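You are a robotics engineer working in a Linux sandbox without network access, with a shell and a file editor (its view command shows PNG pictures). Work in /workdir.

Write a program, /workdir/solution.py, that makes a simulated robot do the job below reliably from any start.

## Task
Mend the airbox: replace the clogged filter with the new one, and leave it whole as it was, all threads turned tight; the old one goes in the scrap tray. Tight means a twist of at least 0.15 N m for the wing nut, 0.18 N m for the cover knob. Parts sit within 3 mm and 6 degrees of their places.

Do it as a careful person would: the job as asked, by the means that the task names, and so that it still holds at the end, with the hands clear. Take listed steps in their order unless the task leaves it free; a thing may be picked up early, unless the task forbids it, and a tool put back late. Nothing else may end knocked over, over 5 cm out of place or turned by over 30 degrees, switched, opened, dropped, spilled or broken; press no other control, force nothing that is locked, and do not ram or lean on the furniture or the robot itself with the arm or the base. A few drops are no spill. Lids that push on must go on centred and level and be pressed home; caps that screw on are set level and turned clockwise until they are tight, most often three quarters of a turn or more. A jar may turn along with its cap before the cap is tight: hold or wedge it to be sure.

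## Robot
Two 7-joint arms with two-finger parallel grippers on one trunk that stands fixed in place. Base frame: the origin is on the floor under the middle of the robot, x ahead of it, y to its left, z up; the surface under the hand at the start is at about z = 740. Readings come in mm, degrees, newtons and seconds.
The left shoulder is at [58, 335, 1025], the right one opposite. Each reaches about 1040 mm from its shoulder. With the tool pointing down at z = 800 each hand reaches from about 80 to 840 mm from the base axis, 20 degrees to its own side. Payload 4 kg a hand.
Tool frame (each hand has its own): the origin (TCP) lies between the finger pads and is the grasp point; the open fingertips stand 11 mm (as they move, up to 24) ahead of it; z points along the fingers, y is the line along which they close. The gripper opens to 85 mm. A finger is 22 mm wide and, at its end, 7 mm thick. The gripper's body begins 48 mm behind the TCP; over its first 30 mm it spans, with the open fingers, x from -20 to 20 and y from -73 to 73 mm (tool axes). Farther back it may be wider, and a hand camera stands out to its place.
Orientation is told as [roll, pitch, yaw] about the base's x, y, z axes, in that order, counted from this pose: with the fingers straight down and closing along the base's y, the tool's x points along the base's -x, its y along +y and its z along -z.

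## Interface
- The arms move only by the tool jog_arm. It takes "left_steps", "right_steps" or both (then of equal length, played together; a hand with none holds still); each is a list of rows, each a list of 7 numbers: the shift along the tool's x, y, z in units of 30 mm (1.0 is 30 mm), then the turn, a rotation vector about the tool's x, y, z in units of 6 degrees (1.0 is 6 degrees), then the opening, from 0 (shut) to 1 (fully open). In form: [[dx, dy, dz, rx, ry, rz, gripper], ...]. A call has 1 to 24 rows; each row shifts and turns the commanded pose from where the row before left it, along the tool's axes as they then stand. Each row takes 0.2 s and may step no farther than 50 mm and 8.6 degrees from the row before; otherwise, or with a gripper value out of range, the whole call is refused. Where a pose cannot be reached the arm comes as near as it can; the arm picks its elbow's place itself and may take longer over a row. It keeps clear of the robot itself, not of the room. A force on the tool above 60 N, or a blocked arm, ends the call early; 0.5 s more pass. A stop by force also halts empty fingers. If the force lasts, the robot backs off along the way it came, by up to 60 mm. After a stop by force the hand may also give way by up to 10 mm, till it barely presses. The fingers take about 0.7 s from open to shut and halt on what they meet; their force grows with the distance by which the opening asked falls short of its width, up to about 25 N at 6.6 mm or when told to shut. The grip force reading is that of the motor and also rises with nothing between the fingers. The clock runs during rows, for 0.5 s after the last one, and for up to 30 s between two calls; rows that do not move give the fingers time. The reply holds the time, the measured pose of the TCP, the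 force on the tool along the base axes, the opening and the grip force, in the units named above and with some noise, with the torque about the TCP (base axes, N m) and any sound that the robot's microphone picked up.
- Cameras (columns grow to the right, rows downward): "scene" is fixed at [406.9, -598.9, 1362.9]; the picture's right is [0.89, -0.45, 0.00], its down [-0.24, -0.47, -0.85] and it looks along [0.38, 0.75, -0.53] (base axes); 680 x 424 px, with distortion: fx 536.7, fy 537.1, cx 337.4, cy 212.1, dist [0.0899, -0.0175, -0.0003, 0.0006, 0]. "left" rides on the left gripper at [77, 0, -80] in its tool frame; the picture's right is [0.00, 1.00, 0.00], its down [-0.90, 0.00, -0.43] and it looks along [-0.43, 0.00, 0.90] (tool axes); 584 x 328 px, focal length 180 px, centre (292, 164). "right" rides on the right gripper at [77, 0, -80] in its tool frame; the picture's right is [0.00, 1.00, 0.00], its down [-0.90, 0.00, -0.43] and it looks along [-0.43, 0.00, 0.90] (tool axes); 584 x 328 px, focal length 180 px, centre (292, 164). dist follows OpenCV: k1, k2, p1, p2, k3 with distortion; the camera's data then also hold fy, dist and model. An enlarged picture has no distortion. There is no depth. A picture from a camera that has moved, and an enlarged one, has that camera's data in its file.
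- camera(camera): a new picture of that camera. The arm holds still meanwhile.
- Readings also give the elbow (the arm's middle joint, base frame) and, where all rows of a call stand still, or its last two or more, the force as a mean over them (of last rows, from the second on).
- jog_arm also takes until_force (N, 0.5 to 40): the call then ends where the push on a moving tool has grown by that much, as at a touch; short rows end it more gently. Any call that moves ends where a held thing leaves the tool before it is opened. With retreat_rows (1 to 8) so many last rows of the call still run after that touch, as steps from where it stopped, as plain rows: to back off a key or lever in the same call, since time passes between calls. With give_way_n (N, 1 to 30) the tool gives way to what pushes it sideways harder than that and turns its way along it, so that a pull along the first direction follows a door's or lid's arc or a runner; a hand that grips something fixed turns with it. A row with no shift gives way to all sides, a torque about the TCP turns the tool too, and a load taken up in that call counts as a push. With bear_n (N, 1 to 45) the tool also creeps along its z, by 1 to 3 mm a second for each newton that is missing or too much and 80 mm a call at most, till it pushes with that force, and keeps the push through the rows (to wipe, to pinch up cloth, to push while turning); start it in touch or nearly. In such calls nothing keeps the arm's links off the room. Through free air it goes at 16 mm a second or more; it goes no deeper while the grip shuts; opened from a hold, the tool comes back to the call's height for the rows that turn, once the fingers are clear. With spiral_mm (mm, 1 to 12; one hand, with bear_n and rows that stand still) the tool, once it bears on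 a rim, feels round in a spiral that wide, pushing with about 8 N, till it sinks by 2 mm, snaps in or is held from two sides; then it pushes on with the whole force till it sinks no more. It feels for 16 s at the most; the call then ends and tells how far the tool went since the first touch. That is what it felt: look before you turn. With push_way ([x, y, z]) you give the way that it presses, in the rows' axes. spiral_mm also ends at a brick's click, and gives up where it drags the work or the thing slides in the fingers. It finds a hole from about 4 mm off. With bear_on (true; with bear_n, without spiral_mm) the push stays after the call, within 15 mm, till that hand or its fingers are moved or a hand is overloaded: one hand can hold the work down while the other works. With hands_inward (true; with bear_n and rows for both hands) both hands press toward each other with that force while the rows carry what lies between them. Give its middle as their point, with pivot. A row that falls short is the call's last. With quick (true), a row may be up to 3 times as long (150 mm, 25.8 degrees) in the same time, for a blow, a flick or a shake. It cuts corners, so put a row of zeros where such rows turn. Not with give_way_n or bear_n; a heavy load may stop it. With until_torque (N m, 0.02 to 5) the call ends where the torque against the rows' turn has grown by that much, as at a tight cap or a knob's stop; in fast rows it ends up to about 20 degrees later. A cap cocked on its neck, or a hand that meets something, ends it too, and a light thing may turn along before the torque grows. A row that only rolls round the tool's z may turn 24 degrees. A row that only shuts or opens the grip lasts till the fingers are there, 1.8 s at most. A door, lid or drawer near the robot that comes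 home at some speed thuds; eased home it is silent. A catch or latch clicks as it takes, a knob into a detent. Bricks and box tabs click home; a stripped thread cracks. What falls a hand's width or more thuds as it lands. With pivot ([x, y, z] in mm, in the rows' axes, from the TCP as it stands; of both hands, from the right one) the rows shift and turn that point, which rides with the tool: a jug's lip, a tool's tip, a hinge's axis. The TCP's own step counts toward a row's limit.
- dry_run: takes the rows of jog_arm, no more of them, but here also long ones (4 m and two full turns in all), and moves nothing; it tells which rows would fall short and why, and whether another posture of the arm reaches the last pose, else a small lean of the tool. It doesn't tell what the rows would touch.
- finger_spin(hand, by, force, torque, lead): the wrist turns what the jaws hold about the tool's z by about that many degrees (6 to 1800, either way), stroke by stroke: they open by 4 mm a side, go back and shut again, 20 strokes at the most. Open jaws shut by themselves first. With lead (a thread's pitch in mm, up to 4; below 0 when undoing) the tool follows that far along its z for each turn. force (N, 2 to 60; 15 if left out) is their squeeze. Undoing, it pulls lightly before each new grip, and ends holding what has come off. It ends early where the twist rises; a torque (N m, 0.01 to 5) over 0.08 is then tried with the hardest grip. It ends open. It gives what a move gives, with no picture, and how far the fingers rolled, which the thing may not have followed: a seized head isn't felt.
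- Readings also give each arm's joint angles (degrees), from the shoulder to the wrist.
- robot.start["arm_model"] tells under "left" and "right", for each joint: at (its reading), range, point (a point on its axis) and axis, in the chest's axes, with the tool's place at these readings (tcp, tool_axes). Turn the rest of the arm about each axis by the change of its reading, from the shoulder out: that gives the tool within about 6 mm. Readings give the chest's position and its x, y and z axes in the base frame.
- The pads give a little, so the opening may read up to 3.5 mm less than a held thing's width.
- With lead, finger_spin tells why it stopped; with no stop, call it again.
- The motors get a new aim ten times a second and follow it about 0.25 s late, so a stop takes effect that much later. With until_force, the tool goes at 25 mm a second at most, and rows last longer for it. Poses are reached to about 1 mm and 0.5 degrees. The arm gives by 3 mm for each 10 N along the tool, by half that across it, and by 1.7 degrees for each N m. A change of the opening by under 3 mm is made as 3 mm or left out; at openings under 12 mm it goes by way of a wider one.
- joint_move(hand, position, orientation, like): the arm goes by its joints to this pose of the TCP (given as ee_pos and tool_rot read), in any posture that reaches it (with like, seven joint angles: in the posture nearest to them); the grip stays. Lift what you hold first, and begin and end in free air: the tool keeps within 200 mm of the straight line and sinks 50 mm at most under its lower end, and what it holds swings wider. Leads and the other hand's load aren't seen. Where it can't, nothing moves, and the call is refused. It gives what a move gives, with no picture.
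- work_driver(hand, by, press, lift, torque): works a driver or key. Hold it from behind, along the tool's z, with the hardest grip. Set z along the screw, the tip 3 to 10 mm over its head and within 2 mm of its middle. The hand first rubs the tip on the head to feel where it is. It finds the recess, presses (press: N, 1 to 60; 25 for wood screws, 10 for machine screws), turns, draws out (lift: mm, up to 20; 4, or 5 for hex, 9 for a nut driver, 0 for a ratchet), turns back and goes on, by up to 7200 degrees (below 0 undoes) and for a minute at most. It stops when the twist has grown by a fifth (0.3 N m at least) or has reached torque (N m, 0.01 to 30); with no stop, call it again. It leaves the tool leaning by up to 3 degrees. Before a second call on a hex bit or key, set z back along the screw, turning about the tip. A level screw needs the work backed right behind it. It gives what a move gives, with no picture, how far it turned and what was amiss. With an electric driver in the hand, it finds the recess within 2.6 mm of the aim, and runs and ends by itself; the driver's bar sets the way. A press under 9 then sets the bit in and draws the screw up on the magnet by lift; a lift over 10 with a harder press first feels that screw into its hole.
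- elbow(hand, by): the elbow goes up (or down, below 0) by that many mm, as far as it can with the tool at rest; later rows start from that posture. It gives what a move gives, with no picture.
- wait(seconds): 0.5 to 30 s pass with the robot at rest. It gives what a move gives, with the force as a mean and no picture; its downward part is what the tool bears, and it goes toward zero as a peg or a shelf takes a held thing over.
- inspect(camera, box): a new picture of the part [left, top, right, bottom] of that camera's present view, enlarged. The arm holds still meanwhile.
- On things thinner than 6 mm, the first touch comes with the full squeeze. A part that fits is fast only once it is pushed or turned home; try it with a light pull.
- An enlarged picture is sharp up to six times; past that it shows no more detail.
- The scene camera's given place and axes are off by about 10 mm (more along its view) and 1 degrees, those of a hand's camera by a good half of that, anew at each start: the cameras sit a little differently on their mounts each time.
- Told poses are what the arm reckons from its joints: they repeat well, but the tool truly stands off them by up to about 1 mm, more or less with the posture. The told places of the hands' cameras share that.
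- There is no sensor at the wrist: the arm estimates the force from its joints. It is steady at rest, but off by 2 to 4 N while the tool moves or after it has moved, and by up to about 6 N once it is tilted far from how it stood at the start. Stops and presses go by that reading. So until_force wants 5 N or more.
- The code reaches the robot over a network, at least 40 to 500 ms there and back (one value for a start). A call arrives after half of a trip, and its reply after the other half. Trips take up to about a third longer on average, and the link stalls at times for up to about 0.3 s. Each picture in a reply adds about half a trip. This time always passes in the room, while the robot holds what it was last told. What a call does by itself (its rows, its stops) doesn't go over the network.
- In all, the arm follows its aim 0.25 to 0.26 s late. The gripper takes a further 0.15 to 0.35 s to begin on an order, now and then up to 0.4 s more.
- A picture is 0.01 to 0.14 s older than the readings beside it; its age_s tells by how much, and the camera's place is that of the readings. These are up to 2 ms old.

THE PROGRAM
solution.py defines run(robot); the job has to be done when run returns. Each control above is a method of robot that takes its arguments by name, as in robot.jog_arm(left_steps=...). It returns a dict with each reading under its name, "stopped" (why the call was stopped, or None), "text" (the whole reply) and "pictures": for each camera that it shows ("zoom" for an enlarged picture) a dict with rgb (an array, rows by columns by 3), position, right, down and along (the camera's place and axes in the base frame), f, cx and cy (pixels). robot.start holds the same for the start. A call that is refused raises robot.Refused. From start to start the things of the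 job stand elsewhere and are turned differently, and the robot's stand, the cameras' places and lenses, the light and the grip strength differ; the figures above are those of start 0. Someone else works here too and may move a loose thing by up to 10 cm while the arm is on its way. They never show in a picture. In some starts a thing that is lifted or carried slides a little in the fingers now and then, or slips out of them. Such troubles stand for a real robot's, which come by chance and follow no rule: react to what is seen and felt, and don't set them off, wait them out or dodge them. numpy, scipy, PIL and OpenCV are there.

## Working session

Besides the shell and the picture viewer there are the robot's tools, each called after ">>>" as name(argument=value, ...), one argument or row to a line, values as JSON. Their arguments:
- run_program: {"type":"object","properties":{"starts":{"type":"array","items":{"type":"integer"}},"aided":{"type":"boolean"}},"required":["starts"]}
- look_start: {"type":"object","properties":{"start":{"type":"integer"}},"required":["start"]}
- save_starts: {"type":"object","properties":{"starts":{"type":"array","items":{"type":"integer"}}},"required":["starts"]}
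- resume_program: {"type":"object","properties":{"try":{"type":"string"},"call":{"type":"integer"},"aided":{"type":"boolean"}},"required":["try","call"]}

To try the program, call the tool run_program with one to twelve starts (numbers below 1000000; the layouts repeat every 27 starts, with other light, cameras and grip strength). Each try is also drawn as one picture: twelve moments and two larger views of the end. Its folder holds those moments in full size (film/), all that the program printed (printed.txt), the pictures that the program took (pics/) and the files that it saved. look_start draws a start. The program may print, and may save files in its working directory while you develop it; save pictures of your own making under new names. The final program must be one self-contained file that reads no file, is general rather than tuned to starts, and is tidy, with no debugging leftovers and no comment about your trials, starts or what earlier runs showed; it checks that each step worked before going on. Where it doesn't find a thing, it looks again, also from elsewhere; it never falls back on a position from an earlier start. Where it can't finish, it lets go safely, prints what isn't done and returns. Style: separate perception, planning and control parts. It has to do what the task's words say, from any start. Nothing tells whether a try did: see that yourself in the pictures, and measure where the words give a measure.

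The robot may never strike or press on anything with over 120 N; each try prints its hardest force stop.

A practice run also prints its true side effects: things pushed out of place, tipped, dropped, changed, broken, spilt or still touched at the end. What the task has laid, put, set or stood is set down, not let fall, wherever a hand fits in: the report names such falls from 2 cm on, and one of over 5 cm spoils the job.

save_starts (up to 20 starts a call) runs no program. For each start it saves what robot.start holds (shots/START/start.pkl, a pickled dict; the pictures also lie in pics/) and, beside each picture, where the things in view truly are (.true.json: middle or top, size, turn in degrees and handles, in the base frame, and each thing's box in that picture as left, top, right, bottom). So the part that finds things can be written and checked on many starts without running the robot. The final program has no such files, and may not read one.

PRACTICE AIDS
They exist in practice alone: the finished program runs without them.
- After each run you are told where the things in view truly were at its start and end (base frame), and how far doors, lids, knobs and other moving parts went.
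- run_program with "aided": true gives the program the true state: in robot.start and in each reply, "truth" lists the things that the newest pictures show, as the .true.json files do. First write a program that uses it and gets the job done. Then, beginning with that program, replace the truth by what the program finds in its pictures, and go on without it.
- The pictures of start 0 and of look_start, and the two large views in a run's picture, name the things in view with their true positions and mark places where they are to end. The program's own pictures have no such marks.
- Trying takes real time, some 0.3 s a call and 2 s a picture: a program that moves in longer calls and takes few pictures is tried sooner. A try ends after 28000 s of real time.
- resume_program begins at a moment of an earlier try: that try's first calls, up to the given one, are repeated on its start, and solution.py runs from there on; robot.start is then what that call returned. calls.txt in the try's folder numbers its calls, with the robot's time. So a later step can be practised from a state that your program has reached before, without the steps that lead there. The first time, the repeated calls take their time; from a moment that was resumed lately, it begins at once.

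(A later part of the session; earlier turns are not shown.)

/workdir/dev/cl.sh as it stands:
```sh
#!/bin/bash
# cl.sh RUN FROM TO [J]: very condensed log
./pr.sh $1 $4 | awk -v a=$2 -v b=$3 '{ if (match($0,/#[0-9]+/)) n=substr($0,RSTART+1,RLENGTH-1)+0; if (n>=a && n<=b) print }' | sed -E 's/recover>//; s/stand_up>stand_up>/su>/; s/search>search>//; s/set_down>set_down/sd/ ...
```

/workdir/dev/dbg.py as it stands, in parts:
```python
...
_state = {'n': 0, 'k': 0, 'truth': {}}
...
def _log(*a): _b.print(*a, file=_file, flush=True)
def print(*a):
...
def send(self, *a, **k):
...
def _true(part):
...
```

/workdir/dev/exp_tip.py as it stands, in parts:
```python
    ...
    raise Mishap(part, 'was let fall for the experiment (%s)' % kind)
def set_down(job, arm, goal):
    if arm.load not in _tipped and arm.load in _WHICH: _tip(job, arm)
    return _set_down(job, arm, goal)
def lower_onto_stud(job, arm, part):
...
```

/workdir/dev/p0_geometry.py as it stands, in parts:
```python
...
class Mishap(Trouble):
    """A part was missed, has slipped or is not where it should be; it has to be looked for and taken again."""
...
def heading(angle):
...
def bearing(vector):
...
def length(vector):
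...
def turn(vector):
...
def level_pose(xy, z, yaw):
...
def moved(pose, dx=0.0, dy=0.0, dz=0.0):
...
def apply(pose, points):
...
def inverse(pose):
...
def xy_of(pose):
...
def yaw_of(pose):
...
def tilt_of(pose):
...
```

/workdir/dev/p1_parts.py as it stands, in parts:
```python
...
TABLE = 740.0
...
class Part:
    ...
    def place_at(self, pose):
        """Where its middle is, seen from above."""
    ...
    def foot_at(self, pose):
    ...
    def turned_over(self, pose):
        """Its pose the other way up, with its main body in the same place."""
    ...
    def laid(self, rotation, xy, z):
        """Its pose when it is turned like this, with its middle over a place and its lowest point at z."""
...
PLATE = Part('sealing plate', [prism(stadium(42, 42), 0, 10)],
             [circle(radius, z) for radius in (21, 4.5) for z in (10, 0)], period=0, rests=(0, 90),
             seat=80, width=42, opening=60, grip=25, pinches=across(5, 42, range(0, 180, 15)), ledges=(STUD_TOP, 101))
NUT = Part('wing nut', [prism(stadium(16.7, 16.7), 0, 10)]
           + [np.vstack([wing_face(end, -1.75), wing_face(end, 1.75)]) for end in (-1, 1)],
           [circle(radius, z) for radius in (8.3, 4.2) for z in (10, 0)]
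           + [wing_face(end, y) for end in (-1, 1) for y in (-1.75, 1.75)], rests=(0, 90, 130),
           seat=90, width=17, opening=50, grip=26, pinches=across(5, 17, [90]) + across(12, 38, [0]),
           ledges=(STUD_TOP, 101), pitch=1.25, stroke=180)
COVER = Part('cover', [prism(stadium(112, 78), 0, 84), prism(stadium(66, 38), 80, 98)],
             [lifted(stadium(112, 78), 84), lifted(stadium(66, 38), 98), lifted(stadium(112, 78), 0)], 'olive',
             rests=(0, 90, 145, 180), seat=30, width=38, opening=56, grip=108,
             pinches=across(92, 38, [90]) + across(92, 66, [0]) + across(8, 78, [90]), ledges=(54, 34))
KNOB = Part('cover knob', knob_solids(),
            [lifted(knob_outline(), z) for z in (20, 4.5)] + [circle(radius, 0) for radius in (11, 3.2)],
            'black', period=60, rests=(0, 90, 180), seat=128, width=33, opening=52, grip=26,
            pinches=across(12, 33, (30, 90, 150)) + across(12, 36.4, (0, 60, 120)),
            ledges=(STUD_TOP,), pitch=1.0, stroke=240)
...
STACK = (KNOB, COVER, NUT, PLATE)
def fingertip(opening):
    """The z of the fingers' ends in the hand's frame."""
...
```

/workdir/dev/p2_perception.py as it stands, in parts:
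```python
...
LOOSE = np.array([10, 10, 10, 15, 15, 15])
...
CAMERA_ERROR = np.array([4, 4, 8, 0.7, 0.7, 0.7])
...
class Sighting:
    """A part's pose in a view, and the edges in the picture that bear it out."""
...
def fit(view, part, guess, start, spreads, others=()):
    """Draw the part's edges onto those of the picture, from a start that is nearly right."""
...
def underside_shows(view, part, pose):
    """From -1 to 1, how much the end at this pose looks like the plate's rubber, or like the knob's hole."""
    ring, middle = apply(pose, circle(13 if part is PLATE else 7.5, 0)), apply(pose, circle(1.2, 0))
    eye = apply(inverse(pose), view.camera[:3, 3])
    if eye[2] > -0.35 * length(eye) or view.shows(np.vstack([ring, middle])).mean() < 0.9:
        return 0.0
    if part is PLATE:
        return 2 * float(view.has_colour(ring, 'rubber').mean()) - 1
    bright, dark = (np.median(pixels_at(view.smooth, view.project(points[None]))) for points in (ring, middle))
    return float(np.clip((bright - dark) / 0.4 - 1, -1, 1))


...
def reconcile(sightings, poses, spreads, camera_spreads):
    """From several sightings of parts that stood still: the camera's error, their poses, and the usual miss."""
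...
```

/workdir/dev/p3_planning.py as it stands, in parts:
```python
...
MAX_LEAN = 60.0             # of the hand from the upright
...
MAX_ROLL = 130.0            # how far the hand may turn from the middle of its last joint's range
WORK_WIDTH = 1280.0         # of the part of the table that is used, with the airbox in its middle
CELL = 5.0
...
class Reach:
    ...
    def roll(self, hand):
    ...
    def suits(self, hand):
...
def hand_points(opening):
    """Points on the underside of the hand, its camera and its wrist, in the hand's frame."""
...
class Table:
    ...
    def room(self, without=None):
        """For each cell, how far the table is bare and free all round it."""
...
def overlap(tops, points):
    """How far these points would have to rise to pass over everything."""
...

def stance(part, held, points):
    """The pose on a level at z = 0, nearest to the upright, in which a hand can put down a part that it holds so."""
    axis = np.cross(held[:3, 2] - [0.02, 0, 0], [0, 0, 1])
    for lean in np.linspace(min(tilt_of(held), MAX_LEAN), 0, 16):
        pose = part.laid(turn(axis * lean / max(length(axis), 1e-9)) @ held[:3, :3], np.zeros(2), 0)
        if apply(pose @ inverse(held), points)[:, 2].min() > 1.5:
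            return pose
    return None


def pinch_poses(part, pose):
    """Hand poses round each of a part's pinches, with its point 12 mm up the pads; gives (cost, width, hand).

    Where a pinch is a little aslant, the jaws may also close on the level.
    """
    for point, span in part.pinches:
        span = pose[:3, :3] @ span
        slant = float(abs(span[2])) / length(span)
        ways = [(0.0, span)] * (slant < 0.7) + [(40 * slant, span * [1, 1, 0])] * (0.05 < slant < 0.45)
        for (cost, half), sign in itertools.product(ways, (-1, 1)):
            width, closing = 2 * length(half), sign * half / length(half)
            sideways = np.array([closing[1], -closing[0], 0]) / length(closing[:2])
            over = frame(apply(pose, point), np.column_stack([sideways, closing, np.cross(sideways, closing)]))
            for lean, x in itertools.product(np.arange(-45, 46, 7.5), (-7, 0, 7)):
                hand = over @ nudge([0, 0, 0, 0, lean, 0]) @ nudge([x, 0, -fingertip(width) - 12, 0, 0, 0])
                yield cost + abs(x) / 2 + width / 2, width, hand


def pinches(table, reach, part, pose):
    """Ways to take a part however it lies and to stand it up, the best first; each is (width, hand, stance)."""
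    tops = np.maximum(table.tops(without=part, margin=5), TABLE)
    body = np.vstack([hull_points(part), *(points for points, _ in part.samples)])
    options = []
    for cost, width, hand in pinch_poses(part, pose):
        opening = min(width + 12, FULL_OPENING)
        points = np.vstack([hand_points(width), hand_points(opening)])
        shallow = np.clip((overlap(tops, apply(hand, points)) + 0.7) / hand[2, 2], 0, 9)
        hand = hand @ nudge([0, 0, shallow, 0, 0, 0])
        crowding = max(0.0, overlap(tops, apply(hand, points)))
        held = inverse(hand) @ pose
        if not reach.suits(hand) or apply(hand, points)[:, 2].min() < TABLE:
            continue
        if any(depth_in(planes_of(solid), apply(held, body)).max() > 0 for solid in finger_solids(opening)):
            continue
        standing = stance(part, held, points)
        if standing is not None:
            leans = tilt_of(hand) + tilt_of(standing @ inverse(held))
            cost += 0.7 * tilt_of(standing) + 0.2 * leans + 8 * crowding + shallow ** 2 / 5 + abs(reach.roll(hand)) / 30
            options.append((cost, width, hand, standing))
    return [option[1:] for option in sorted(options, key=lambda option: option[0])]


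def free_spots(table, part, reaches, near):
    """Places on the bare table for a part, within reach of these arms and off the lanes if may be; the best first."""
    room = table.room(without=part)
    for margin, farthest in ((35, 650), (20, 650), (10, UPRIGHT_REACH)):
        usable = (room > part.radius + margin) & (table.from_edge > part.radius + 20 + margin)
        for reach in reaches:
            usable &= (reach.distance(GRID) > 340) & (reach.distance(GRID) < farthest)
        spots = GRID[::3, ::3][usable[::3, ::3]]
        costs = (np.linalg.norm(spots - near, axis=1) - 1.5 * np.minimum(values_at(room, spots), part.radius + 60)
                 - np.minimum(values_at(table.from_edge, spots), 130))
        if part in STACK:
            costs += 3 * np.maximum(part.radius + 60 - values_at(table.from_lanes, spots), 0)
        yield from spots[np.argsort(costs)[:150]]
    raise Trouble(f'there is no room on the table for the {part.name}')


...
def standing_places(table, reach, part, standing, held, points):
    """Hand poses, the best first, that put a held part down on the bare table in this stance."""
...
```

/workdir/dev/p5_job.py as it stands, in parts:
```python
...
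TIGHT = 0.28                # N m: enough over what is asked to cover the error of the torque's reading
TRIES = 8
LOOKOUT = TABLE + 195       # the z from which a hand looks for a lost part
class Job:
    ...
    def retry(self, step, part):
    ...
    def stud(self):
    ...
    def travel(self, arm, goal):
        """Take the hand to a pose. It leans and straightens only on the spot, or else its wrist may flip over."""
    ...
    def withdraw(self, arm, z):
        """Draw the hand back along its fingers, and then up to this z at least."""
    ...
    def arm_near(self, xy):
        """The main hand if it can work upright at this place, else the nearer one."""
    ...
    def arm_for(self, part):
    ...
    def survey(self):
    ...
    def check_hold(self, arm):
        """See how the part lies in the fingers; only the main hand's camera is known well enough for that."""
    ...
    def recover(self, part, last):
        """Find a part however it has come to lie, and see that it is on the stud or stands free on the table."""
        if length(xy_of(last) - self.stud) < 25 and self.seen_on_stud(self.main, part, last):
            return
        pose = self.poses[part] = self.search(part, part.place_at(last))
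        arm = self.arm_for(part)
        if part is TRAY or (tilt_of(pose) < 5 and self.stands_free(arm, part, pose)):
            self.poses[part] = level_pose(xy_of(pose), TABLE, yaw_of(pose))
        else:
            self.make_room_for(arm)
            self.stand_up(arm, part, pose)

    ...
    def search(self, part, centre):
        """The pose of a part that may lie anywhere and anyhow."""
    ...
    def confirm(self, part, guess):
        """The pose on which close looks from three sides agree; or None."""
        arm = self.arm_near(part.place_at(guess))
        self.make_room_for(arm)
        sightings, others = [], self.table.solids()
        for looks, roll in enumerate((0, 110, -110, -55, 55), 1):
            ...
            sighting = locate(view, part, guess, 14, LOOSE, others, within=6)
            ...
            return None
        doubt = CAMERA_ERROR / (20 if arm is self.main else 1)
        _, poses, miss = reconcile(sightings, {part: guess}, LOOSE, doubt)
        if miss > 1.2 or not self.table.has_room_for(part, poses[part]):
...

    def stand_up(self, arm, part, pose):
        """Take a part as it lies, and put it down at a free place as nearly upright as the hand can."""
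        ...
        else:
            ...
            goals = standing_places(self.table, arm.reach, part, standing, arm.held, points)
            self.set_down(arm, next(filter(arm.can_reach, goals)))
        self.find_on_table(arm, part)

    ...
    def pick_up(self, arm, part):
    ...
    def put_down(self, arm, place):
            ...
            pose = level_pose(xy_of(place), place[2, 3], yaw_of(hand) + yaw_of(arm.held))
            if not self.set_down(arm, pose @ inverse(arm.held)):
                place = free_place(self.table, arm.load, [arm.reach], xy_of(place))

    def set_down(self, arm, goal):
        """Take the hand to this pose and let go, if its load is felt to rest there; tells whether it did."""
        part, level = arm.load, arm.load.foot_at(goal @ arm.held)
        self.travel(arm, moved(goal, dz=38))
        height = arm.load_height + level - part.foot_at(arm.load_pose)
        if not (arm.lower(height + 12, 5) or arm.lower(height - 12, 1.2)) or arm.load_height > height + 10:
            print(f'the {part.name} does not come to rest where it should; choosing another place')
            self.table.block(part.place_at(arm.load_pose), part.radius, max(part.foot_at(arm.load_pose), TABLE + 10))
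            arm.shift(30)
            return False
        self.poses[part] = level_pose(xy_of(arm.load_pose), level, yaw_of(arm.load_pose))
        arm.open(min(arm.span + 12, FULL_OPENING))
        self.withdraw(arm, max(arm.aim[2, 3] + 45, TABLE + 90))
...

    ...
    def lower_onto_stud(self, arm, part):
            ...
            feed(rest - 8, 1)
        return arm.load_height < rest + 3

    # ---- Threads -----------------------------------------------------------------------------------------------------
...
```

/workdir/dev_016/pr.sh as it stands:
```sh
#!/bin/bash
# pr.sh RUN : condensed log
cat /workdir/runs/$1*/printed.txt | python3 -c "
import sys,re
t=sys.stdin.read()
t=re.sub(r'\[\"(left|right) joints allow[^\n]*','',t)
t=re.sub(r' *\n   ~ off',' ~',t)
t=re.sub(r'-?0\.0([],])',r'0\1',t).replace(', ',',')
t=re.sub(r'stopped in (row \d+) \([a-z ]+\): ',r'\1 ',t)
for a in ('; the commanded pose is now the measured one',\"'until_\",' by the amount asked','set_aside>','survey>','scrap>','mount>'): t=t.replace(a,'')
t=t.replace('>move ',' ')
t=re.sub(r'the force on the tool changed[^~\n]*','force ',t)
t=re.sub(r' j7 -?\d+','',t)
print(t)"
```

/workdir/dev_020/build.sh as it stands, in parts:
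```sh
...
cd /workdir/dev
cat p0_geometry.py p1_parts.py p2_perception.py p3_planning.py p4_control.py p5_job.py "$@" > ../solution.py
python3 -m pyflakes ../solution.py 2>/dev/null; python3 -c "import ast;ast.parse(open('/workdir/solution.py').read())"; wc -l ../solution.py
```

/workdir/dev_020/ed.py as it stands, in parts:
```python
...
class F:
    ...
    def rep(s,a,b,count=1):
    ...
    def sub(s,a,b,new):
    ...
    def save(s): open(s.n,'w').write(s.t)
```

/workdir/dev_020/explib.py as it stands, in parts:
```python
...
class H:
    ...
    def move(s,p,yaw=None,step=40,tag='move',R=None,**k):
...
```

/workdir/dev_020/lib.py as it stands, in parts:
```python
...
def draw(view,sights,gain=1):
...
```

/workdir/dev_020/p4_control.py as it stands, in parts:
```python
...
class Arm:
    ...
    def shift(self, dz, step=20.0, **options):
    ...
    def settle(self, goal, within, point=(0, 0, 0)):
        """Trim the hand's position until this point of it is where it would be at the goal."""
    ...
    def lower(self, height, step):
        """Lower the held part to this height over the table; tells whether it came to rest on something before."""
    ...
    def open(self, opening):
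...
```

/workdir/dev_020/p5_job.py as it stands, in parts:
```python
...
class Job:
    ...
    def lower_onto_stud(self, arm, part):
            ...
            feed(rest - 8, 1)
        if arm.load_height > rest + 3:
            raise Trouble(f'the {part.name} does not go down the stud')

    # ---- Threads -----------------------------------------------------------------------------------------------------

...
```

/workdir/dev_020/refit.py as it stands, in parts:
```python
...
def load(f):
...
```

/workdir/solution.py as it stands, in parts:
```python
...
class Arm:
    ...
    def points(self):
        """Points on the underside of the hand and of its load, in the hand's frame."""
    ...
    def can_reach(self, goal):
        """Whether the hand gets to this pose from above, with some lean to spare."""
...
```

```bash
cd /workdir/dev && W=230 ./cl.sh 025_start12 752 769; ./cl.sh 025_start9 202 216 | grep 'STOP\|LOC\|open'; grep -h 'CAL' ../runs/025_start9/log.txt | sed -n 3p | cut -c1-250
```

```text
#752 r pick_up>grasp>close_in>settle g56  -> [494.0,139.0,847.7] [0.2,0.1,-165.0] F[0.2,0.7,-0.7] w56.0 
#753 r pick_up>grasp>close_in>settle g56  -> [495.1,138.7,847.8] [0.2,0.1,-165.0] F[-0.1,0.4,0] w56.0 
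#754 r pick_up>grasp>close_in>shut_on g0  -> [495.1,138.8,847.8] [0.2,0.1,-165.0] F[-0.3,0,-0.1] w38.1 
#755 r pick_up>shift g0  -> [494.6,138.6,878.1] [0.2,0.1,-165.0] F[-0.3,-0.7,-0.6] w38.1 h 30.3
   LOC #756 pick_up>check_hold cover ok shares [0.92,0.92,0.92] col 0.47 pose [494.86,137.94,770.05,0.14,-0.01,-165.02] inhand [0.91,0.01,-108.1,-0.01,-0.19,-0.01] TRUE [495.0,139.0] 770.0 15.0 0
#757 r los>travel>go>follow g0  -> [599.2,-49.0,995.7] [0,0.1,-90.2] F[-1.1,1.0,0.3] w38.1 h 147.8
   LOC #758 los>check_hold cover ok shares [0.89,0.89,0.89] col 0.68 pose [599.54,-49.98,887.84,0.05,-0.03,-90.12] inhand [0.9,0,-108.14,-0.01,-0.19,0.01] TRUE [600,-50] 888.0 90.0 0
#759 r los g0  -> [599.3,-49.2,996.2] [0,0.1,-90.2] F[-1.1,1.4,-0.2] w38.1 h 148.2
#760 r los>lower>shift g0 {force': 7} -> [599.0,-49.1,905.8] [0,0.1,-90.2] F[0.3,1.2,-1.7] w38.1 h 57.8
#761 r los>lower>shift g0 {force': 7} -> [599.2,-49.1,893.7] [0,0.1,-90.2] F[-1.5,1.3,-1.1] w38.1 h 45.7
#762 r los>lower>shift g0 {force': 7} -> [599.4,-48.8,886.5] [0,0.1,-90.2] F[1.0,0,-1.8] w38.1 h 38.5
#763 r los>settle g0  -> [599.3,-48.8,886.3] [0,0.1,-90.2] F[1.0,-0.1,-1.8] w38.1 h 38.3
#764 r los>settle g0  -> [599.3,-48.7,886.3] [0,0.1,-90.2] F[1.0,0,-1.8] w38.1 h 38.3
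#765 r los>settle g0  -> [598.9,-50.1,885.6] [0,0.1,-90.2] F[0.1,-0.8,-1.1] w38.1 h 37.6
#766 r los>settle g0  -> [599.3,-48.9,886.4] [0,0.1,-90.2] F[0,-0.1,-1.1] w38.1 h 38.4
#767 r los>lower>shift g0 {force': 7} -> [599.4,-48.5,883.9] [0,0.1,-90.2] F[-0.4,0.5,0.2] w38.1 STOP row 7 force h 35.9
#768 r los>lower>shift g0 {force': 7} -> [599.5,-48.8,883.8] [0,0.1,-90.2] F[-0.4,1.6,1.4] w38.1 STOP row 6 force h 35.8
#769 r los g0 {'bear_n': 8,'spiral_mm': 3} -> [599.1,-51.4,884.1] [0.5,1.2,-88.9] F[-0.6,0.6,0.4] w38.1 STOP row 2 it sank and bears again,or is held from two sides ['the right tool went since the first touch: [-0.7,-2.8,0.2]'] h 
#207 r su>sd>lower>shift g0 {force': 7} -> [462.9,210.4,845.7] [-0.1,-59.5,105.3] F[-0.7,1.3,-0.4] w65.7 STOP row 7 force h 10.6
#208 r su>sd>lower>shift g0 {force': 7} -> [463.3,210.8,845.1] [0.2,-59.5,105.1] F[-0.7,1.7,-0.2] w65.7 STOP row 6 force h 10.0
#209 r su>sd>open g78  -> [463.0,210,845.2] [-0.5,-59.9,105.6] F[-0.4,2.1,-1.0] w78.9 
   LOC #214 su>find_on_table>look cover ok shares [0.9,0.9,0.9] col 0.8 pose [461.1,216.51,739.93,0,0,-159.19] TRUE [461.0,216.0] 740.0 20.0 0
#215 r take_off>open g50  -> [458.6,216.0,892.5] [0.3,0.1,-164.6] F[0.3,-0.2,0.1] w49.5 
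   CAL [0.0, -0.04, -0.08, 0.01, 0.0, 0.0] {'cover': ([532.27, -436.06, 778.48, 89.93, 0.24, -45.31], [497.4, -470.5, 778.5], 90)} 0.15 TRUE [([497.0, -471.0, 779.0], 134.0, 90)]
```

```bash
cd /workdir/dev && for r in "025_start3 757 773" "025_start3 830 840" "025_start3 883 890" "025_start9 311 319"; do ./cl.sh $r | grep 'close_in \|shut_on\|STOP\|missed\|left the'; echo; done; grep -h 'CAL' ../runs/025_start3/log.txt | grep nut | cut -c45-250; ./cl.sh 025_start3 676 699 | grep 'close_in \|shut_on\|STOP\|open'
```

```text
#763 l su>close_in g48 {force': 12} -> [523.9,86.9,765.8] [0.2,37.5,-164.1] F[-0.8,0.7,-0.1] w48.0 
#766 l su>close_in>shut_on g0  -> [522.3,89.6,766.3] [0.3,37.5,-164.1] F[-0.5,0.2,-0.4] w36.8 
#773 l su>sd>lower>shift g0 {force': 7} -> [518.4,92.5,766.4] [-0.2,60.4,-164.5] F[-0.7,-0.5,2.0] w15.7 STOP row 15 force h 7.4
the wing nut left the fingers; looking for it again

#836 l su>close_in g48 {force': 12} -> [542.3,91.5,768.3] [0.1,-29.8,-164.8] F[0.4,2.8,1.0] w48.0 
#840 l su>close_in>shut_on g0  -> [541.8,94.3,769.4] [0.3,-29.7,-164.9] F[-0.4,2.5,3.7] w25.9 
the wing nut was missed by the fingers; looking for it again

#887 l su>close_in g48 {force': 12} -> [540.4,77.1,767.5] [-0.1,-22.4,-169.9] F[-0.6,0.6,-0.9] w48.0 
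#890 l su>close_in>shut_on g0  -> [541.2,80.9,769.8] [0.3,-22.0,-169.9] F[1.1,3.4,5.2] w25.6 
stopping: the wing nut was missed by the fingers

#314 r su>close_in g48 {force': 12} -> [699.8,-648.2,762.4] [0.1,0,-147.7] F[0.9,0.4,1.2] w48.5 
#319 r su>close_in>shut_on g0  -> [695.1,-649.5,764.2] [0.4,-0.1,-147.8] F[0.3,-1.0,1.0] w11.2 STOP row 1 the held thing left the tool 
the wing nut was missed by the fingers; looking for it again

 {'wing nut': ([569.68, -9.85, 753.35, 129.89, -0.14, -136.31], [564.9, -4.9, 747.6], 130)} 0.37 TRUE [([564.0, -4.0, 747.0], -136.0, 130)]
 {'wing nut': ([531.7, 97.52, 753.96, 129.63, 0.06, 116.07], [537.9, 100.6, 748.2], 130)} 0.23 TRUE [([537.0, 101.0, 747.0], 116.0, 130)]
{'wing nut': ([515.45, 87.23, 748.79, 90.44, -18.76, 105.07], [524.1, 89.6, 748.7], 90)} 0.4 TRUE [([523.0, 90.0, 748.0], 105.0, 90)]
 {'wing nut': ([525.91, 108.42, 753.18, 129.21, 0.62, 99.54], [532.8, 109.5, 747.5], 129)} 0.47 TRUE [([532.0, 110.0, 747.0], 100.0, 130)]
 {'wing nut': ([518.88, 88.05, 749.06, 90.01, -18.92, 104.93], [527.6, 90.4, 749.1], 90)} 0.34 TRUE [([527.0, 91.0, 748.0], 105.0, 90)]
] {'wing nut': ([519.74, 82.59, 748.7, 90.28, -18.91, 102.01], [528.5, 84.5, 748.7], 90)} 0.35 TRUE [([528.0, 85.0, 748.0], 102.0, 90)]
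 {'wing nut': ([520.66, 76.96, 749.44, 90.03, -19.12, 99.89], [529.5, 78.5, 749.4], 90)} 0.36 TRUE [([529.0, 79.0, 748.0], 100.0, 90)]
#677 l su>open g50  -> [565.4,-5.7,819.9] [0,0.1,36.7] F[-0.1,1.5,-0.6] w50.4 
#682 l su>close_in g50 {force': 12} -> [557.5,2.0,764.4] [-0.1,45.0,134.3] F[-0.7,1.8,1.0] w50.4 
#685 l su>close_in>shut_on g0  -> [556.5,3.9,765.0] [-0.1,45.0,134.3] F[-0.6,2.0,1.3] w38.1 
#692 l su>sd>lower>shift g0 {force': 7} -> [512.9,87.0,767.4] [-0.1,-32.1,30.7] F[-0.3,0,1.0] w38.1 STOP row 15 force h 6.6
#693 l su>sd>lower>shift g0 {force': 7} -> [513.1,87.1,767.3] [-0.1,-32.1,30.7] F[0.2,0.8,0.9] w38.1 STOP row 4 force h 6.5
#694 l su>sd>open g50  -> [513.2,87.1,767.3] [-0.1,-32.1,30.7] F[0.3,1.0,0.7] w49.9 
```

```bash
cd /workdir/dev && cat > /tmp/v.py <<'E'
import sys; sys.path.insert(0,'/workdir/dev')
from refit import *
ims=[]
def add(run,lo,hi,gain=1.3,k=3):
    n=0
    for f in sorted(glob.glob(f'/workdir/runs/{run}/loc*.pkl')):
        if lo<=int(f.split('loc')[-1][:4])<=hi and n<k:
            d,v,p=load(f); n+=1
            s=Sighting(v,p,d['pose'],np.zeros((0,3)),None,None,0)
            im=draw(v,[s],gain) if n==1 else np.clip(v.rgb*gain,0,255).astype(np.uint8)
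            ims.append(cv2.resize(im[:,100:484],(400,340)))
add('025_start3',665,675); add('025_start3',820,829); add('025_start6',138,146,2.0)
cv2.imwrite('/tmp/v.png',np.vstack([np.hstack(ims[i:i+3]) for i in (0,3,6)])[...,::-1])
E
python3 /tmp/v.py
```

```text
(no output)
```

View /tmp/v.png

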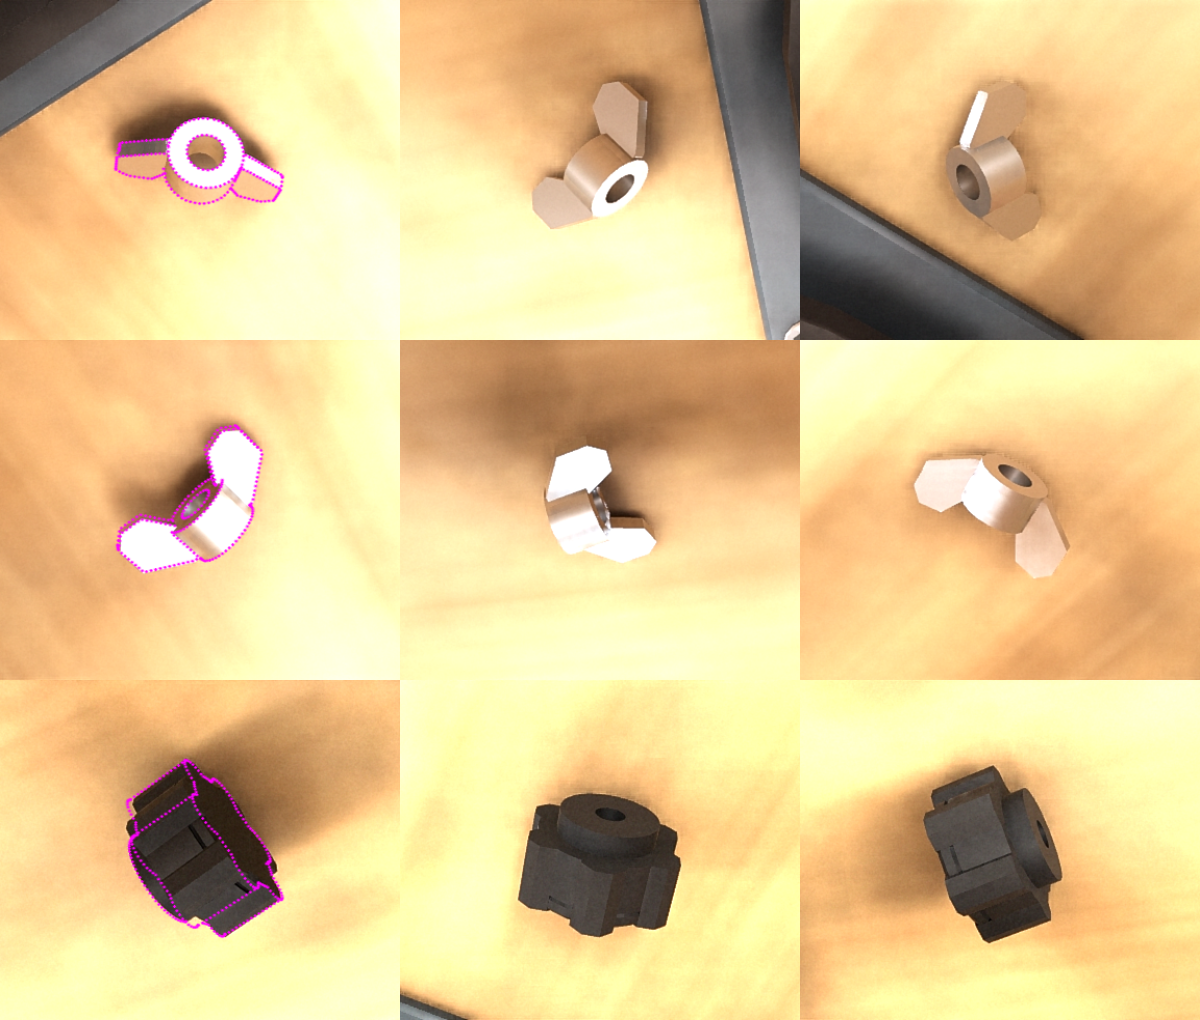

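```bash
cd /workdir/dev && cat > /tmp/t.py <<'E'
import sys; sys.path.insert(0,'/workdir/dev')
from refit import *
for f in sorted(glob.glob('/workdir/runs/02[25]*/loc*k.pkl')):
    d=pickle.load(open(f,'rb'))
    if not d['ok'] or d['truth'] is None or d['truth']['tilt']!=90 or d['within']!=6: continue
    d,v,p=load(f); pose=d['pose']; c=np.array(d['truth']['centre'])
    o=[]
    for q in (pose,p.turned_over(pose)):
        s=fit(v,p,q,q,LOOSE,d['others']); eye=apply(inverse(s.pose),v.camera[:3,3])
        o.append('err %4.1f share %.2f cos %5.2f hole %5.2f'%(length(apply(s.pose,p.middle)-c),s.share,-eye[2]/length(eye),underside_shows(v,p,q)))
    print(f[14:-4],' | '.join(o))
E
OMP_NUM_THREADS=1 python3 /tmp/t.py
```

```text
022_start6/loc0099k err  0.8 share 0.61 cos  0.21 hole  0.00 | err  5.5 share 0.48 cos -0.34 hole  0.00
022_start6/loc0101k err  0.5 share 0.69 cos  0.39 hole  0.05 | err  3.5 share 0.56 cos -0.52 hole  0.00
025_start3/loc0266k err  1.2 share 0.67 cos -0.25 hole  0.00 | err  4.7 share 0.55 cos  0.11 hole  0.00
025_start3/loc0268k err  0.6 share 0.65 cos -0.34 hole  0.00 | err  4.9 share 0.40 cos  0.22 hole  0.00
025_start3/loc0271k err  0.7 share 0.66 cos  0.39 hole -0.27 | err  5.8 share 0.55 cos -0.52 hole  0.00
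025_start3/loc0354k err  0.6 share 0.66 cos  0.38 hole -0.34 | err  6.8 share 0.57 cos -0.50 hole  0.00
025_start3/loc0356k err  1.0 share 0.69 cos  0.14 hole  0.00 | err  6.2 share 0.53 cos -0.31 hole  0.00
025_start3/loc0358k err  0.6 share 0.77 cos -0.48 hole  0.00 | err  4.8 share 0.59 cos  0.37 hole -0.30
025_start3/loc0452k err  0.4 share 0.66 cos  0.40 hole -0.24 | err  5.8 share 0.57 cos -0.52 hole  0.00
025_start3/loc0454k err  0.7 share 0.64 cos  0.14 hole  0.00 | err  6.1 share 0.50 cos -0.31 hole  0.00
025_start3/loc0456k err  0.4 share 0.78 cos -0.48 hole  0.00 | err  4.8 share 0.57 cos  0.36 hole -0.26
025_start6/loc0139k err  2.6 share 0.49 cos -0.34 hole  0.00 | err  4.3 share 0.43 cos  0.20 hole  0.00
025_start6/loc0143k err  0.6 share 0.66 cos  0.39 hole -0.24 | err  6.1 share 0.50 cos -0.51 hole  0.00
025_start6/loc0146k err  1.0 share 0.65 cos  0.15 hole  0.00 | err  6.8 share 0.57 cos -0.30 hole  0.00
025_start6/loc0219k err  1.6 share 0.76 cos -0.33 hole  0.00 | err  4.0 share 0.67 cos  0.20 hole  0.00
025_start6/loc0222k err  1.7 share 0.69 cos -0.25 hole  0.00 | err  4.7 share 0.56 cos  0.12 hole  0.00
025_start6/loc0226k err  1.0 share 0.66 cos  0.36 hole -0.18 | err  3.3 share 0.40 cos -0.50 hole  0.00
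025_start6/loc0301k err  1.2 share 0.78 cos -0.33 hole  0.00 | err  4.4 share 0.64 cos  0.20 hole  0.00
025_start6/loc0303k err  1.3 share 0.70 cos -0.26 hole  0.00 | err  5.2 share 0.56 cos  0.13 hole  0.00
025_start6/loc0307k err  0.7 share 0.69 cos  0.35 hole -0.18 | err  3.2 share 0.51 cos -0.50 hole  0.00
```

```bash
cd /workdir/dev && cat > /tmp/e.py <<'E'
from ed import F
f=F('p2_perception.py')
f.rep("if eye[2] > -0.35 * length(eye) or","if -eye[2] < (0.35 if part is PLATE else 0.6) * length(eye) or")
f.save()
f=F('p3_planning.py')
f.sub('def stance(','def pinch_poses(','''def stance(part, held, points):
    """How a hand that holds a part so had best put it down on a level at z = 0; gives (cost, the part's pose).

    It should be nearly upright, even if the fingertips then keep it a few mm off the level.
    """
    axis = np.cross(held[:3, 2] - [0.02, 0, 0], [0, 0, 1])
    options = [(np.inf, None)]
    for lean in np.linspace(min(tilt_of(held), MAX_LEAN), 0, 16):
        pose = part.laid(turn(axis * lean / max(length(axis), 1e-9)) @ held[:3, :3], np.zeros(2), 0)
        heights = apply(pose @ inverse(held), points)[:, 2]
        gap = max(0.0, 1 - heights.min())
        if gap < 9 and heights[points[:, 2] > 30].min() + gap > 6:
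            options.append((tilt_of(pose) ** 2 / 70 + gap, moved(pose, dz=gap)))
    return min(options, key=lambda option: option[0])


''')
f.rep('np.arange(-45, 46, 7.5)','np.arange(-52.5, 53, 7.5)')
f.sub('        standing = stance(part, held, points)','    return [option[1:]','''        stance_cost, standing = stance(part, held, points)
        if standing is not None:
            leans = tilt_of(hand) + tilt_of(standing @ inverse(held))
            cost += stance_cost + 0.2 * leans + 8 * crowding + shallow ** 2 / 5 + abs(reach.roll(hand)) / 30
            options.append((cost, width, hand, standing))
''')
f.rep('''def free_spots(''','''def wing_press(table, reach, pose):
    """The hand's pose with its fingertips on the wings of the nut, which lies on its side; None if there's no room."""
    way, tops = bearing(pose[:2, 2]), table.tops(without=NUT, margin=5)
    hands = [level_pose(xy_of(pose) + 23 * heading(way), NUT.foot_at(pose) + 2 - fingertip(WING_GAP), way + angle)
             for angle in (0, 180)]
    hands = [hand for hand in hands if reach.suits(hand) and overlap(tops, apply(hand, hand_points(WING_GAP))) < 2]
    return min(hands, key=lambda hand: abs(reach.roll(hand)), default=None)


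def free_spots(''')
f.rep('''WORK_WIDTH =''','''WING_GAP = 23.0             # the opening at which the fingertips stand on the wings of the nut
WORK_WIDTH =''')
f.save()
f=F('p5_job.py')
f.rep('TRIES = 8','TRIES = 12')
f.rep('''        pose = self.poses[part] = self.search(part, part.place_at(last))
        arm = self.arm_for(part)
''','''        pose = self.search(part, part.place_at(last))
        if part is NUT and abs(tilt_of(pose) - 90) < 15:
            pose = self.tip_onto_wings(pose)
        self.poses[part] = pose
        arm = self.arm_for(part)
''')
f.rep('''        doubt = CAMERA_ERROR''','''        if part is KNOB:
            other_way = [fit(s.view, part, *[part.turned_over(s.pose)] * 2, LOOSE, others) for s in sightings]
            sightings = max(sightings, other_way, key=lambda group: sum(s.share for s in group))
        doubt = CAMERA_ERROR''')
f.rep('reconcile(sightings, {part: guess}, LOOSE, doubt)','reconcile(sightings, {part: sightings[-1].pose}, LOOSE, doubt)')
f.rep('''    def stand_up(self''','''    def tip_onto_wings(self, pose):
        """The nut on its side gives no good hold; pressed down by its wings, it tips onto them. Gives its new pose."""
        arm = self.arm_near(xy_of(pose))
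        hand = wing_press(self.table, arm.reach, pose)
        if hand is None:
            return pose
        arm.open(WING_GAP)
        self.travel(arm, moved(hand, dz=22))
        arm.settle(moved(hand, dz=22), 0.6)
        arm.shift(-22, 1.5, until_force=8)
        self.withdraw(arm, TABLE + 90)
        return self.search(NUT, NUT.place_at(pose))

    def stand_up(self''')
f.sub('''        part, level = arm.load, arm.load.foot_at(goal''','''            print(f'the {part.name} does not come''','''        part, level = arm.load, arm.load.foot_at(goal @ arm.held)
        self.travel(arm, moved(goal, dz=38))
        height = arm.load_height + level - part.foot_at(arm.load_pose)
        sag = 10 + tilt_of(goal) / 3
        if not (arm.lower(height + 12, 5) or arm.lower(height - 12, 1.2)) or arm.load_height > height + sag:
''')
f.rep('''        self.poses[part] = level_pose(xy_of(arm.load_pose), level, yaw_of(arm.load_pose))
        arm.open(min(arm.span + 12''','''        self.poses[part] = level_pose(xy_of(arm.load_pose), z, yaw_of(arm.load_pose))
        arm.open(min(arm.span + 12''')
f.rep('''    def set_down(self, arm, goal):
        """Take the hand to this pose and let go, if its load is felt to rest there; tells whether it did."""
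        part, level = arm.load, arm.load.foot_at(goal @ arm.held)
''','''    def set_down(self, arm, goal, z):
        """Take the hand to this pose and let go, if a level at this z is felt there; tells whether it did."""
        part = arm.load
''')
f.rep('height = arm.load_height + level - part.foot_at(arm.load_pose)','height = (goal @ arm.held)[2, 3] - TABLE')
f.rep('self.set_down(arm, pose @ inverse(arm.held))','self.set_down(arm, pose @ inverse(arm.held), place[2, 3])')
f.rep('self.set_down(arm, next(filter(arm.can_reach, goals)))','self.set_down(arm, next(filter(arm.can_reach, goals)), TABLE)')
f.rep('''        return arm.load_height < rest + 3
''','''        if arm.load_height > rest + 3:
            self.check_hold(arm)
        return arm.load_height < rest + 3
''')
f.save()
F('exp_tip.py').rep('def set_down(job, arm, goal):','def set_down(job, arm, goal, z):').rep('return _set_down(job, arm, goal)','return _set_down(job, arm, goal, z)').save()
E
PYTHONPATH=. python3 /tmp/e.py && OMP_NUM_THREADS=1 python3 t9.py && cat > exp_loop.py <<'E'


# ---- experiment: tip one part over again and again, and let the program's own recovery deal with it
_stand_up = Job.stand_up
def stand_up(job, arm, part, pose):
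    t = _true(part); _state['seq'].append('%d(%d e%.0f)' % (round(tilt_of(pose)), t[2], length(apply(pose, part.middle) - t[0])))
    _stand_up(job, arm, part, pose)
Job.stand_up = stand_up
_tip_w = Job.tip_onto_wings
def tip_w(job, pose): _state['seq'].append('press'); return _tip_w(job, pose)
Job.tip_onto_wings = tip_w
def _loop(job):
    job.survey()
    part, count = _PLAN[tuple(int(v) for v in np.round(job.stud / 25) * 25)]
    rng = np.random.default_rng(int(abs(job.stud[0] * 1e4)) % 100000)
    for p in STACK:
        job.retry(job.set_aside, p)
        if p is part: break
    arm = job.main
    for k in range(count):
        _state['seq'] = []; first = [True]; n0 = _state['n']
        def step(part):
            if not first: return
            job.pick_up(arm, part); first.clear()
            lean = rng.uniform(66, 80) if part is not COVER else rng.uniform(48, 56)
            axis = np.array([rng.choice([-1, 1]), 0, 0]) if part not in (PLATE, KNOB) else np.array([0, 1, 0])
            st = part.laid(turn(axis * lean), np.zeros(2), 0); pts = hand_points(arm.span + 14)
            st = moved(st, dz=max(3, 6 - apply(st @ inverse(arm.held), pts)[:, 2].min()) + rng.uniform(0, 12))
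            goals = list(itertools.islice(standing_places(job.table, arm.reach, part, st, arm.held, pts), 40))
            goal = next(g for g in (goals[i] for i in rng.permutation(len(goals))) if arm.can_reach(g))
            job.travel(arm, moved(goal, dz=30)); arm.move(goal, 8)
            arm.opening = min(arm.span + 14, 85); arm.span, span = 0, arm.span; arm.send([], rest=4); arm.span = span; arm.opening = 0.0
            raise Mishap(part, 'tipped')
        global print
        old = print
        def print(*a): _log(*a); _state['seq'].append(str(a[0]).replace('the ' + part.name, '').replace('; looking for it again', '')[:14].strip())
        try: job.retry(step, part)
        finally: print = old; print(part.name, 'from #%d' % n0, ' '.join(_state['seq']), '-> true tilt', _true(part)[2])
Job.run = _loop
_state['seq'] = []
_PLAN = {(650, 0): (NUT, 5), (575, 425): (KNOB, 5), (600, -100): (NUT, 5), (600, -50): (PLATE, 5)}
E
./build.sh dbg.py exp_loop.py
```

```text
filter 22 ['w54 lean21 clr28 ->tilt0 put0 r-3', 'w54 lean21 clr28 ->tilt0 put0 r-3', 'w54 lean21 clr28 ->tilt0 put0 r-3', 'w54 lean21 clr28 ->tilt0 put0 r-3'] 0.3s
filter 90 ['w50 lean0 clr36 ->tilt30 put59 r38', 'w50 lean0 clr36 ->tilt30 put59 r-46', 'w50 lean0 clr36 ->tilt30 put59 r-46', 'w50 lean0 clr36 ->tilt30 put59 r38'] 0.3s
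cover 25 ['w38 lean24 clr77 ->tilt0 put0 r-2', 'w38 lean33 clr76 ->tilt0 put22 r-2', 'w38 lean28 clr75 ->tilt0 put15 r-2', 'w38 lean24 clr77 ->tilt0 put0 r-2'] 0.5s
cover 90 ['w66 lean0 clr36 ->tilt29 put59 r41', 'w66 lean7 clr28 ->tilt22 put59 r41', 'w66 lean22 clr24 ->tilt7 put59 r-122', 'w66 lean22 clr24 ->tilt7 put59 r-122'] 0.1s
cover 145 ['w78 lean60 clr42 ->tilt67 put59 r45', 'w78 lean60 clr42 ->tilt67 put59 r45', 'w78 lean60 clr44 ->tilt71 put55 r128', 'w78 lean60 clr42 ->tilt67 put59 r45'] 0.3s
cover 180 ['w78 lean52 clr50 ->tilt67 put59 r45', 'w78 lean52 clr50 ->tilt67 put59 r45', 'w78 lean52 clr50 ->tilt67 put59 r45', 'w78 lean52 clr50 ->tilt67 put59 r45'] 0.3s
r knob 0 ['w33 lean0 clr1 ->tilt0 put0 r-5', 'w33 lean0 clr1 ->tilt0 put0 r-5', 'w33 lean0 clr1 ->tilt0 put0 r-5', 'w33 lean0 clr1 ->tilt0 put0 r-5'] 0.7s
r knob 90 ['w36 lean22 clr1 ->tilt11 put55 r24', 'w36 lean22 clr1 ->tilt11 put55 r24', 'w36 lean52 clr1 ->tilt7 put30 r128', 'w36 lean29 clr1 ->tilt19 put39 r128'] 0.3s
r knob 125 ['w36 lean37 clr1 ->tilt31 put55 r24', 'w36 lean29 clr2 ->tilt39 put55 r24', 'w36 lean45 clr1 ->tilt23 put55 r24', 'w33 lean56 clr3 ->tilt36 put39 r127'] 0.6s
r knob 180 ['w33 lean45 clr1 ->tilt79 put56 r-37', 'w33 lean45 clr1 ->tilt79 put56 r-37', 'w33 lean45 clr1 ->tilt79 put55 r-37', 'w33 lean45 clr1 ->tilt79 put56 r-37'] 0.7s
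ng nut 0 ['w17 lean0 clr1 ->tilt0 put0 r-5', 'w38 lean0 clr1 ->tilt0 put0 r-5', 'w17 lean0 clr1 ->tilt0 put0 r-5', 'w38 lean0 clr1 ->tilt0 put0 r-5'] 0.2s
ng nut 90 ['w38 lean7 clr1 ->tilt26 put55 r24', 'w38 lean7 clr1 ->tilt26 put55 r24', 'w38 lean52 clr1 ->tilt12 put25 r127', 'w38 lean29 clr1 ->tilt19 put39 r127'] 0.1s
ng nut 130 ['w38 lean37 clr0 ->tilt36 put56 r-37', 'w38 lean29 clr0 ->tilt44 put56 r-37', 'w38 lean37 clr0 ->tilt36 put56 r-37', 'w38 lean29 clr0 ->tilt60 put39 r127'] 0.1s
 plate 15 ['w42 lean0 clr1 ->tilt15 put0 r-4', 'w42 lean0 clr1 ->tilt15 put0 r-4', 'w42 lean0 clr1 ->tilt15 put0 r-4', 'w42 lean0 clr1 ->tilt15 put0 r-4'] 2.3s
 plate 90 ['w42 lean15 clr5 ->tilt19 put56 r-35', 'w42 lean15 clr5 ->tilt19 put56 r-35', 'w42 lean15 clr5 ->tilt19 put56 r-35', 'w42 lean29 clr5 ->tilt19 put39 r129'] 0.9s
 plate 180 ['w42 lean29 clr0 ->tilt94 put55 r-36', 'w42 lean29 clr0 ->tilt94 put56 r-36', 'w42 lean29 clr0 ->tilt94 put55 r-36', 'w42 lean29 clr0 ->tilt94 put55 r-36'] 1.0s
1973 ../solution.py
```

>>> run_program(
  starts=[3,6,9,12],
  aided=true,
)

```text
start 3: the program ran to its end; ended at 2436 s after 1004 calls; force stops 0; side effects: none; picture: runs/026_start3/film.png
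truly, at the start (base frame, mm): new filter middle [779.0, -283.0, 765.0], turned -173.0 degrees; airbox cover middle [650.0, 0.0, 819.0], turned -90.0 degrees; cover knob middle [650.0, 0.0, 878.0], turned -90.0 degrees; scrap tray top [676.0, 203.0, 744.0], turned -108.0 degrees; scrap tray middle [676.0, 203.0, 755.0], turned -108.0 degrees
truly, at the end (base frame, mm): new filter middle [779.0, -283.0, 765.0], turned -173.0 degrees; sealing plate middle [650.0, 0.0, 825.0], turned -90.0 degrees; airbox cover middle [524.0, 245.0, 789.0], turned -10.0 degrees; wing nut middle [530.0, -57.0, 748.0], turned -136.0 degrees; cover knob middle [524.0, 124.0, 750.0], turned 155.0 degrees; clogged filter middle [650.0, 0.0, 795.0], turned -90.0 degrees; scrap tray top [676.0, 203.0, 744.0], turned -108.0 degrees; scrap tray middle [676.0, 203.0, 755.0], turned -108.0 degrees
#283 wing nut from #189 tipped press 90(90 e1) left the fing -> true tilt 0
#339 wing nut from #283 tipped 129(130 e1) -> true tilt 0
#463 wing nut from #339 tipped press 90(90 e1) was missed by press 90(90 e1) -> true tilt 0
#1002 wing nut from #463 tipped 129(130 e6) is not as it press 129(130 e2) is not as it 129(129 e1) is not as it 129(130 e2) is not as it press 129(130 e1) is not as it press 129(130 e2) is not as it press 129(130 e2) is not as it 129(130 e2) is not as it 129(129 e1) is not as it press 129(130 e1) is not as it 129(130 e2) -> true tilt 90
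#1002 stopping: the wing nut is not as it was
#1004 not done: find the airbox, the new filter and the tray; take off the cover knob; take off the cover; take off the wing nut; take off the sealing plate; put the clogged filter in the tray; fit the new filter; fit the sealing plate; fit the wing nut; fit the cover; fit the cover knob
#1004 real seconds 2479

start 6: the program ran to its end; ended at 797 s after 442 calls; force stops 0; side effects: ac knob on the floor; picture: runs/026_start6/film.png
truly, at the start (base frame, mm): new filter middle [802.0, 268.0, 765.0], turned 24.0 degrees; airbox cover middle [566.0, 424.0, 819.0], turned -45.0 degrees; cover knob middle [566.0, 424.0, 878.0], turned -45.0 degrees; scrap tray top [478.0, 659.0, 744.0], turned -55.0 degrees; scrap tray middle [478.0, 659.0, 755.0], turned -55.0 degrees
truly, at the end (base frame, mm): 
#179 cover knob from #88 tipped 180(70 e44) is not as it 90(90 e1) -> true tilt 0
#269 cover knob from #179 tipped 179(71 e63) is not as it 90(90 e1) -> true tilt 0
#402 joint move
#442 cover knob from #269 tipped -> true tilt 171
#442 stopping: the cover knob is lost
#442 not done: find the airbox, the new filter and the tray; take off the cover knob; take off the cover; take off the wing nut; take off the sealing plate; put the clogged filter in the tray; fit the new filter; fit the sealing plate; fit the wing nut; fit the cover; fit the cover knob
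#442 real seconds 848

start 9: the program ran to its end; ended at 2239 s after 998 calls; force stops 0; side effects: none; picture: runs/026_start9/film.png
truly, at the start (base frame, mm): new filter middle [614.0, -378.0, 765.0], turned 7.0 degrees; airbox cover middle [600.0, -100.0, 819.0], turned -90.0 degrees; cover knob middle [600.0, -100.0, 878.0], turned -90.0 degrees; scrap tray top [651.0, 144.0, 744.0], turned -74.0 degrees; scrap tray middle [651.0, 144.0, 755.0], turned -74.0 degrees
truly, at the end (base frame, mm): new filter middle [614.0, -378.0, 765.0], turned 7.0 degrees; sealing plate middle [600.0, -100.0, 825.0], turned -90.0 degrees; airbox cover middle [491.0, 69.0, 789.0], turned -133.0 degrees; wing nut middle [690.0, -239.0, 747.0], turned 11.0 degrees; cover knob middle [526.0, -265.0, 750.0], turned 129.0 degrees; clogged filter middle [600.0, -100.0, 795.0], turned -90.0 degrees; scrap tray top [651.0, 144.0, 744.0], turned -74.0 degrees; leaflet middle [903.0, -32.0, 873.0], turned -96.0 degrees; scrap tray middle [651.0, 144.0, 755.0], turned -74.0 degrees
#96 the cover left the fingers; looking for it again
#244 wing nut from #190 tipped 0(0 e1) -> true tilt 0
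#417 wing nut from #244 tipped press 90(90 e1) was missed by press 90(90 e1) was missed by press 91(90 e1) was missed by -> true tilt 0
#501 wing nut from #417 tipped press 90(90 e1) was missed by -> true tilt 0
#586 wing nut from #501 tipped press 90(90 e1) -> true tilt 0
#996 wing nut from #586 tipped 129(130 e1) is not as it 130(130 e1) is not as it 130(130 e1) is not as it 130(130 e1) is not as it 130(130 e1) is not as it 130(130 e1) is not as it 130(130 e1) is not as it 130(130 e1) is not as it 130(130 e1) is not as it 130(130 e1) is not as it 130(130 e1) -> true tilt 130
#996 stopping: the wing nut is not as it was
#998 not done: find the airbox, the new filter and the tray; take off the cover knob; take off the cover; take off the wing nut; take off the sealing plate; put the clogged filter in the tray; fit the new filter; fit the sealing plate; fit the wing nut; fit the cover; fit the cover knob
#998 real seconds 2240

start 12: the program ran to its end; ended at 2061 s after 871 calls; force stops 0; side effects: ac plate on the floor; picture: runs/026_start12/film.png
truly, at the start (base frame, mm): new filter middle [579.0, -227.0, 765.0], turned 12.0 degrees; airbox cover middle [600.0, -50.0, 819.0], turned -90.0 degrees; cover knob middle [600.0, -50.0, 878.0], turned -90.0 degrees; scrap tray top [683.0, 160.0, 744.0], turned -98.0 degrees; scrap tray middle [683.0, 160.0, 755.0], turned -98.0 degrees
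truly, at the end (base frame, mm): new filter middle [579.0, -227.0, 765.0], turned 12.0 degrees; airbox cover middle [705.0, -325.0, 789.0], turned -179.0 degrees; wing nut middle [689.0, -191.0, 749.0], turned 170.0 degrees; cover knob middle [466.0, -160.0, 750.0], turned 144.0 degrees; clogged filter middle [600.0, -50.0, 795.0], turned -90.0 degrees; scrap tray top [683.0, 160.0, 744.0], turned -98.0 degrees
#255 sealing plate from #202 tipped 90(90 e1) -> true tilt 0
#286 sealing plate from #255 tipped -> true tilt 0
#610 sealing plate from #286 tipped 90(90 e4) is not as it 179(180 e1) is not as it 179(180 e1) is not as it 90(90 e0) -> true tilt 0
#871 sealing plate from #610 tipped -> true tilt 180
#871 stopping: the sealing plate is lost
#871 not done: find the airbox, the new filter and the tray; take off the cover knob; take off the cover; take off the wing nut; take off the sealing plate; put the clogged filter in the tray; fit the new filter; fit the sealing plate; fit the wing nut; fit the cover; fit the cover knob
#871 real seconds 2051
```

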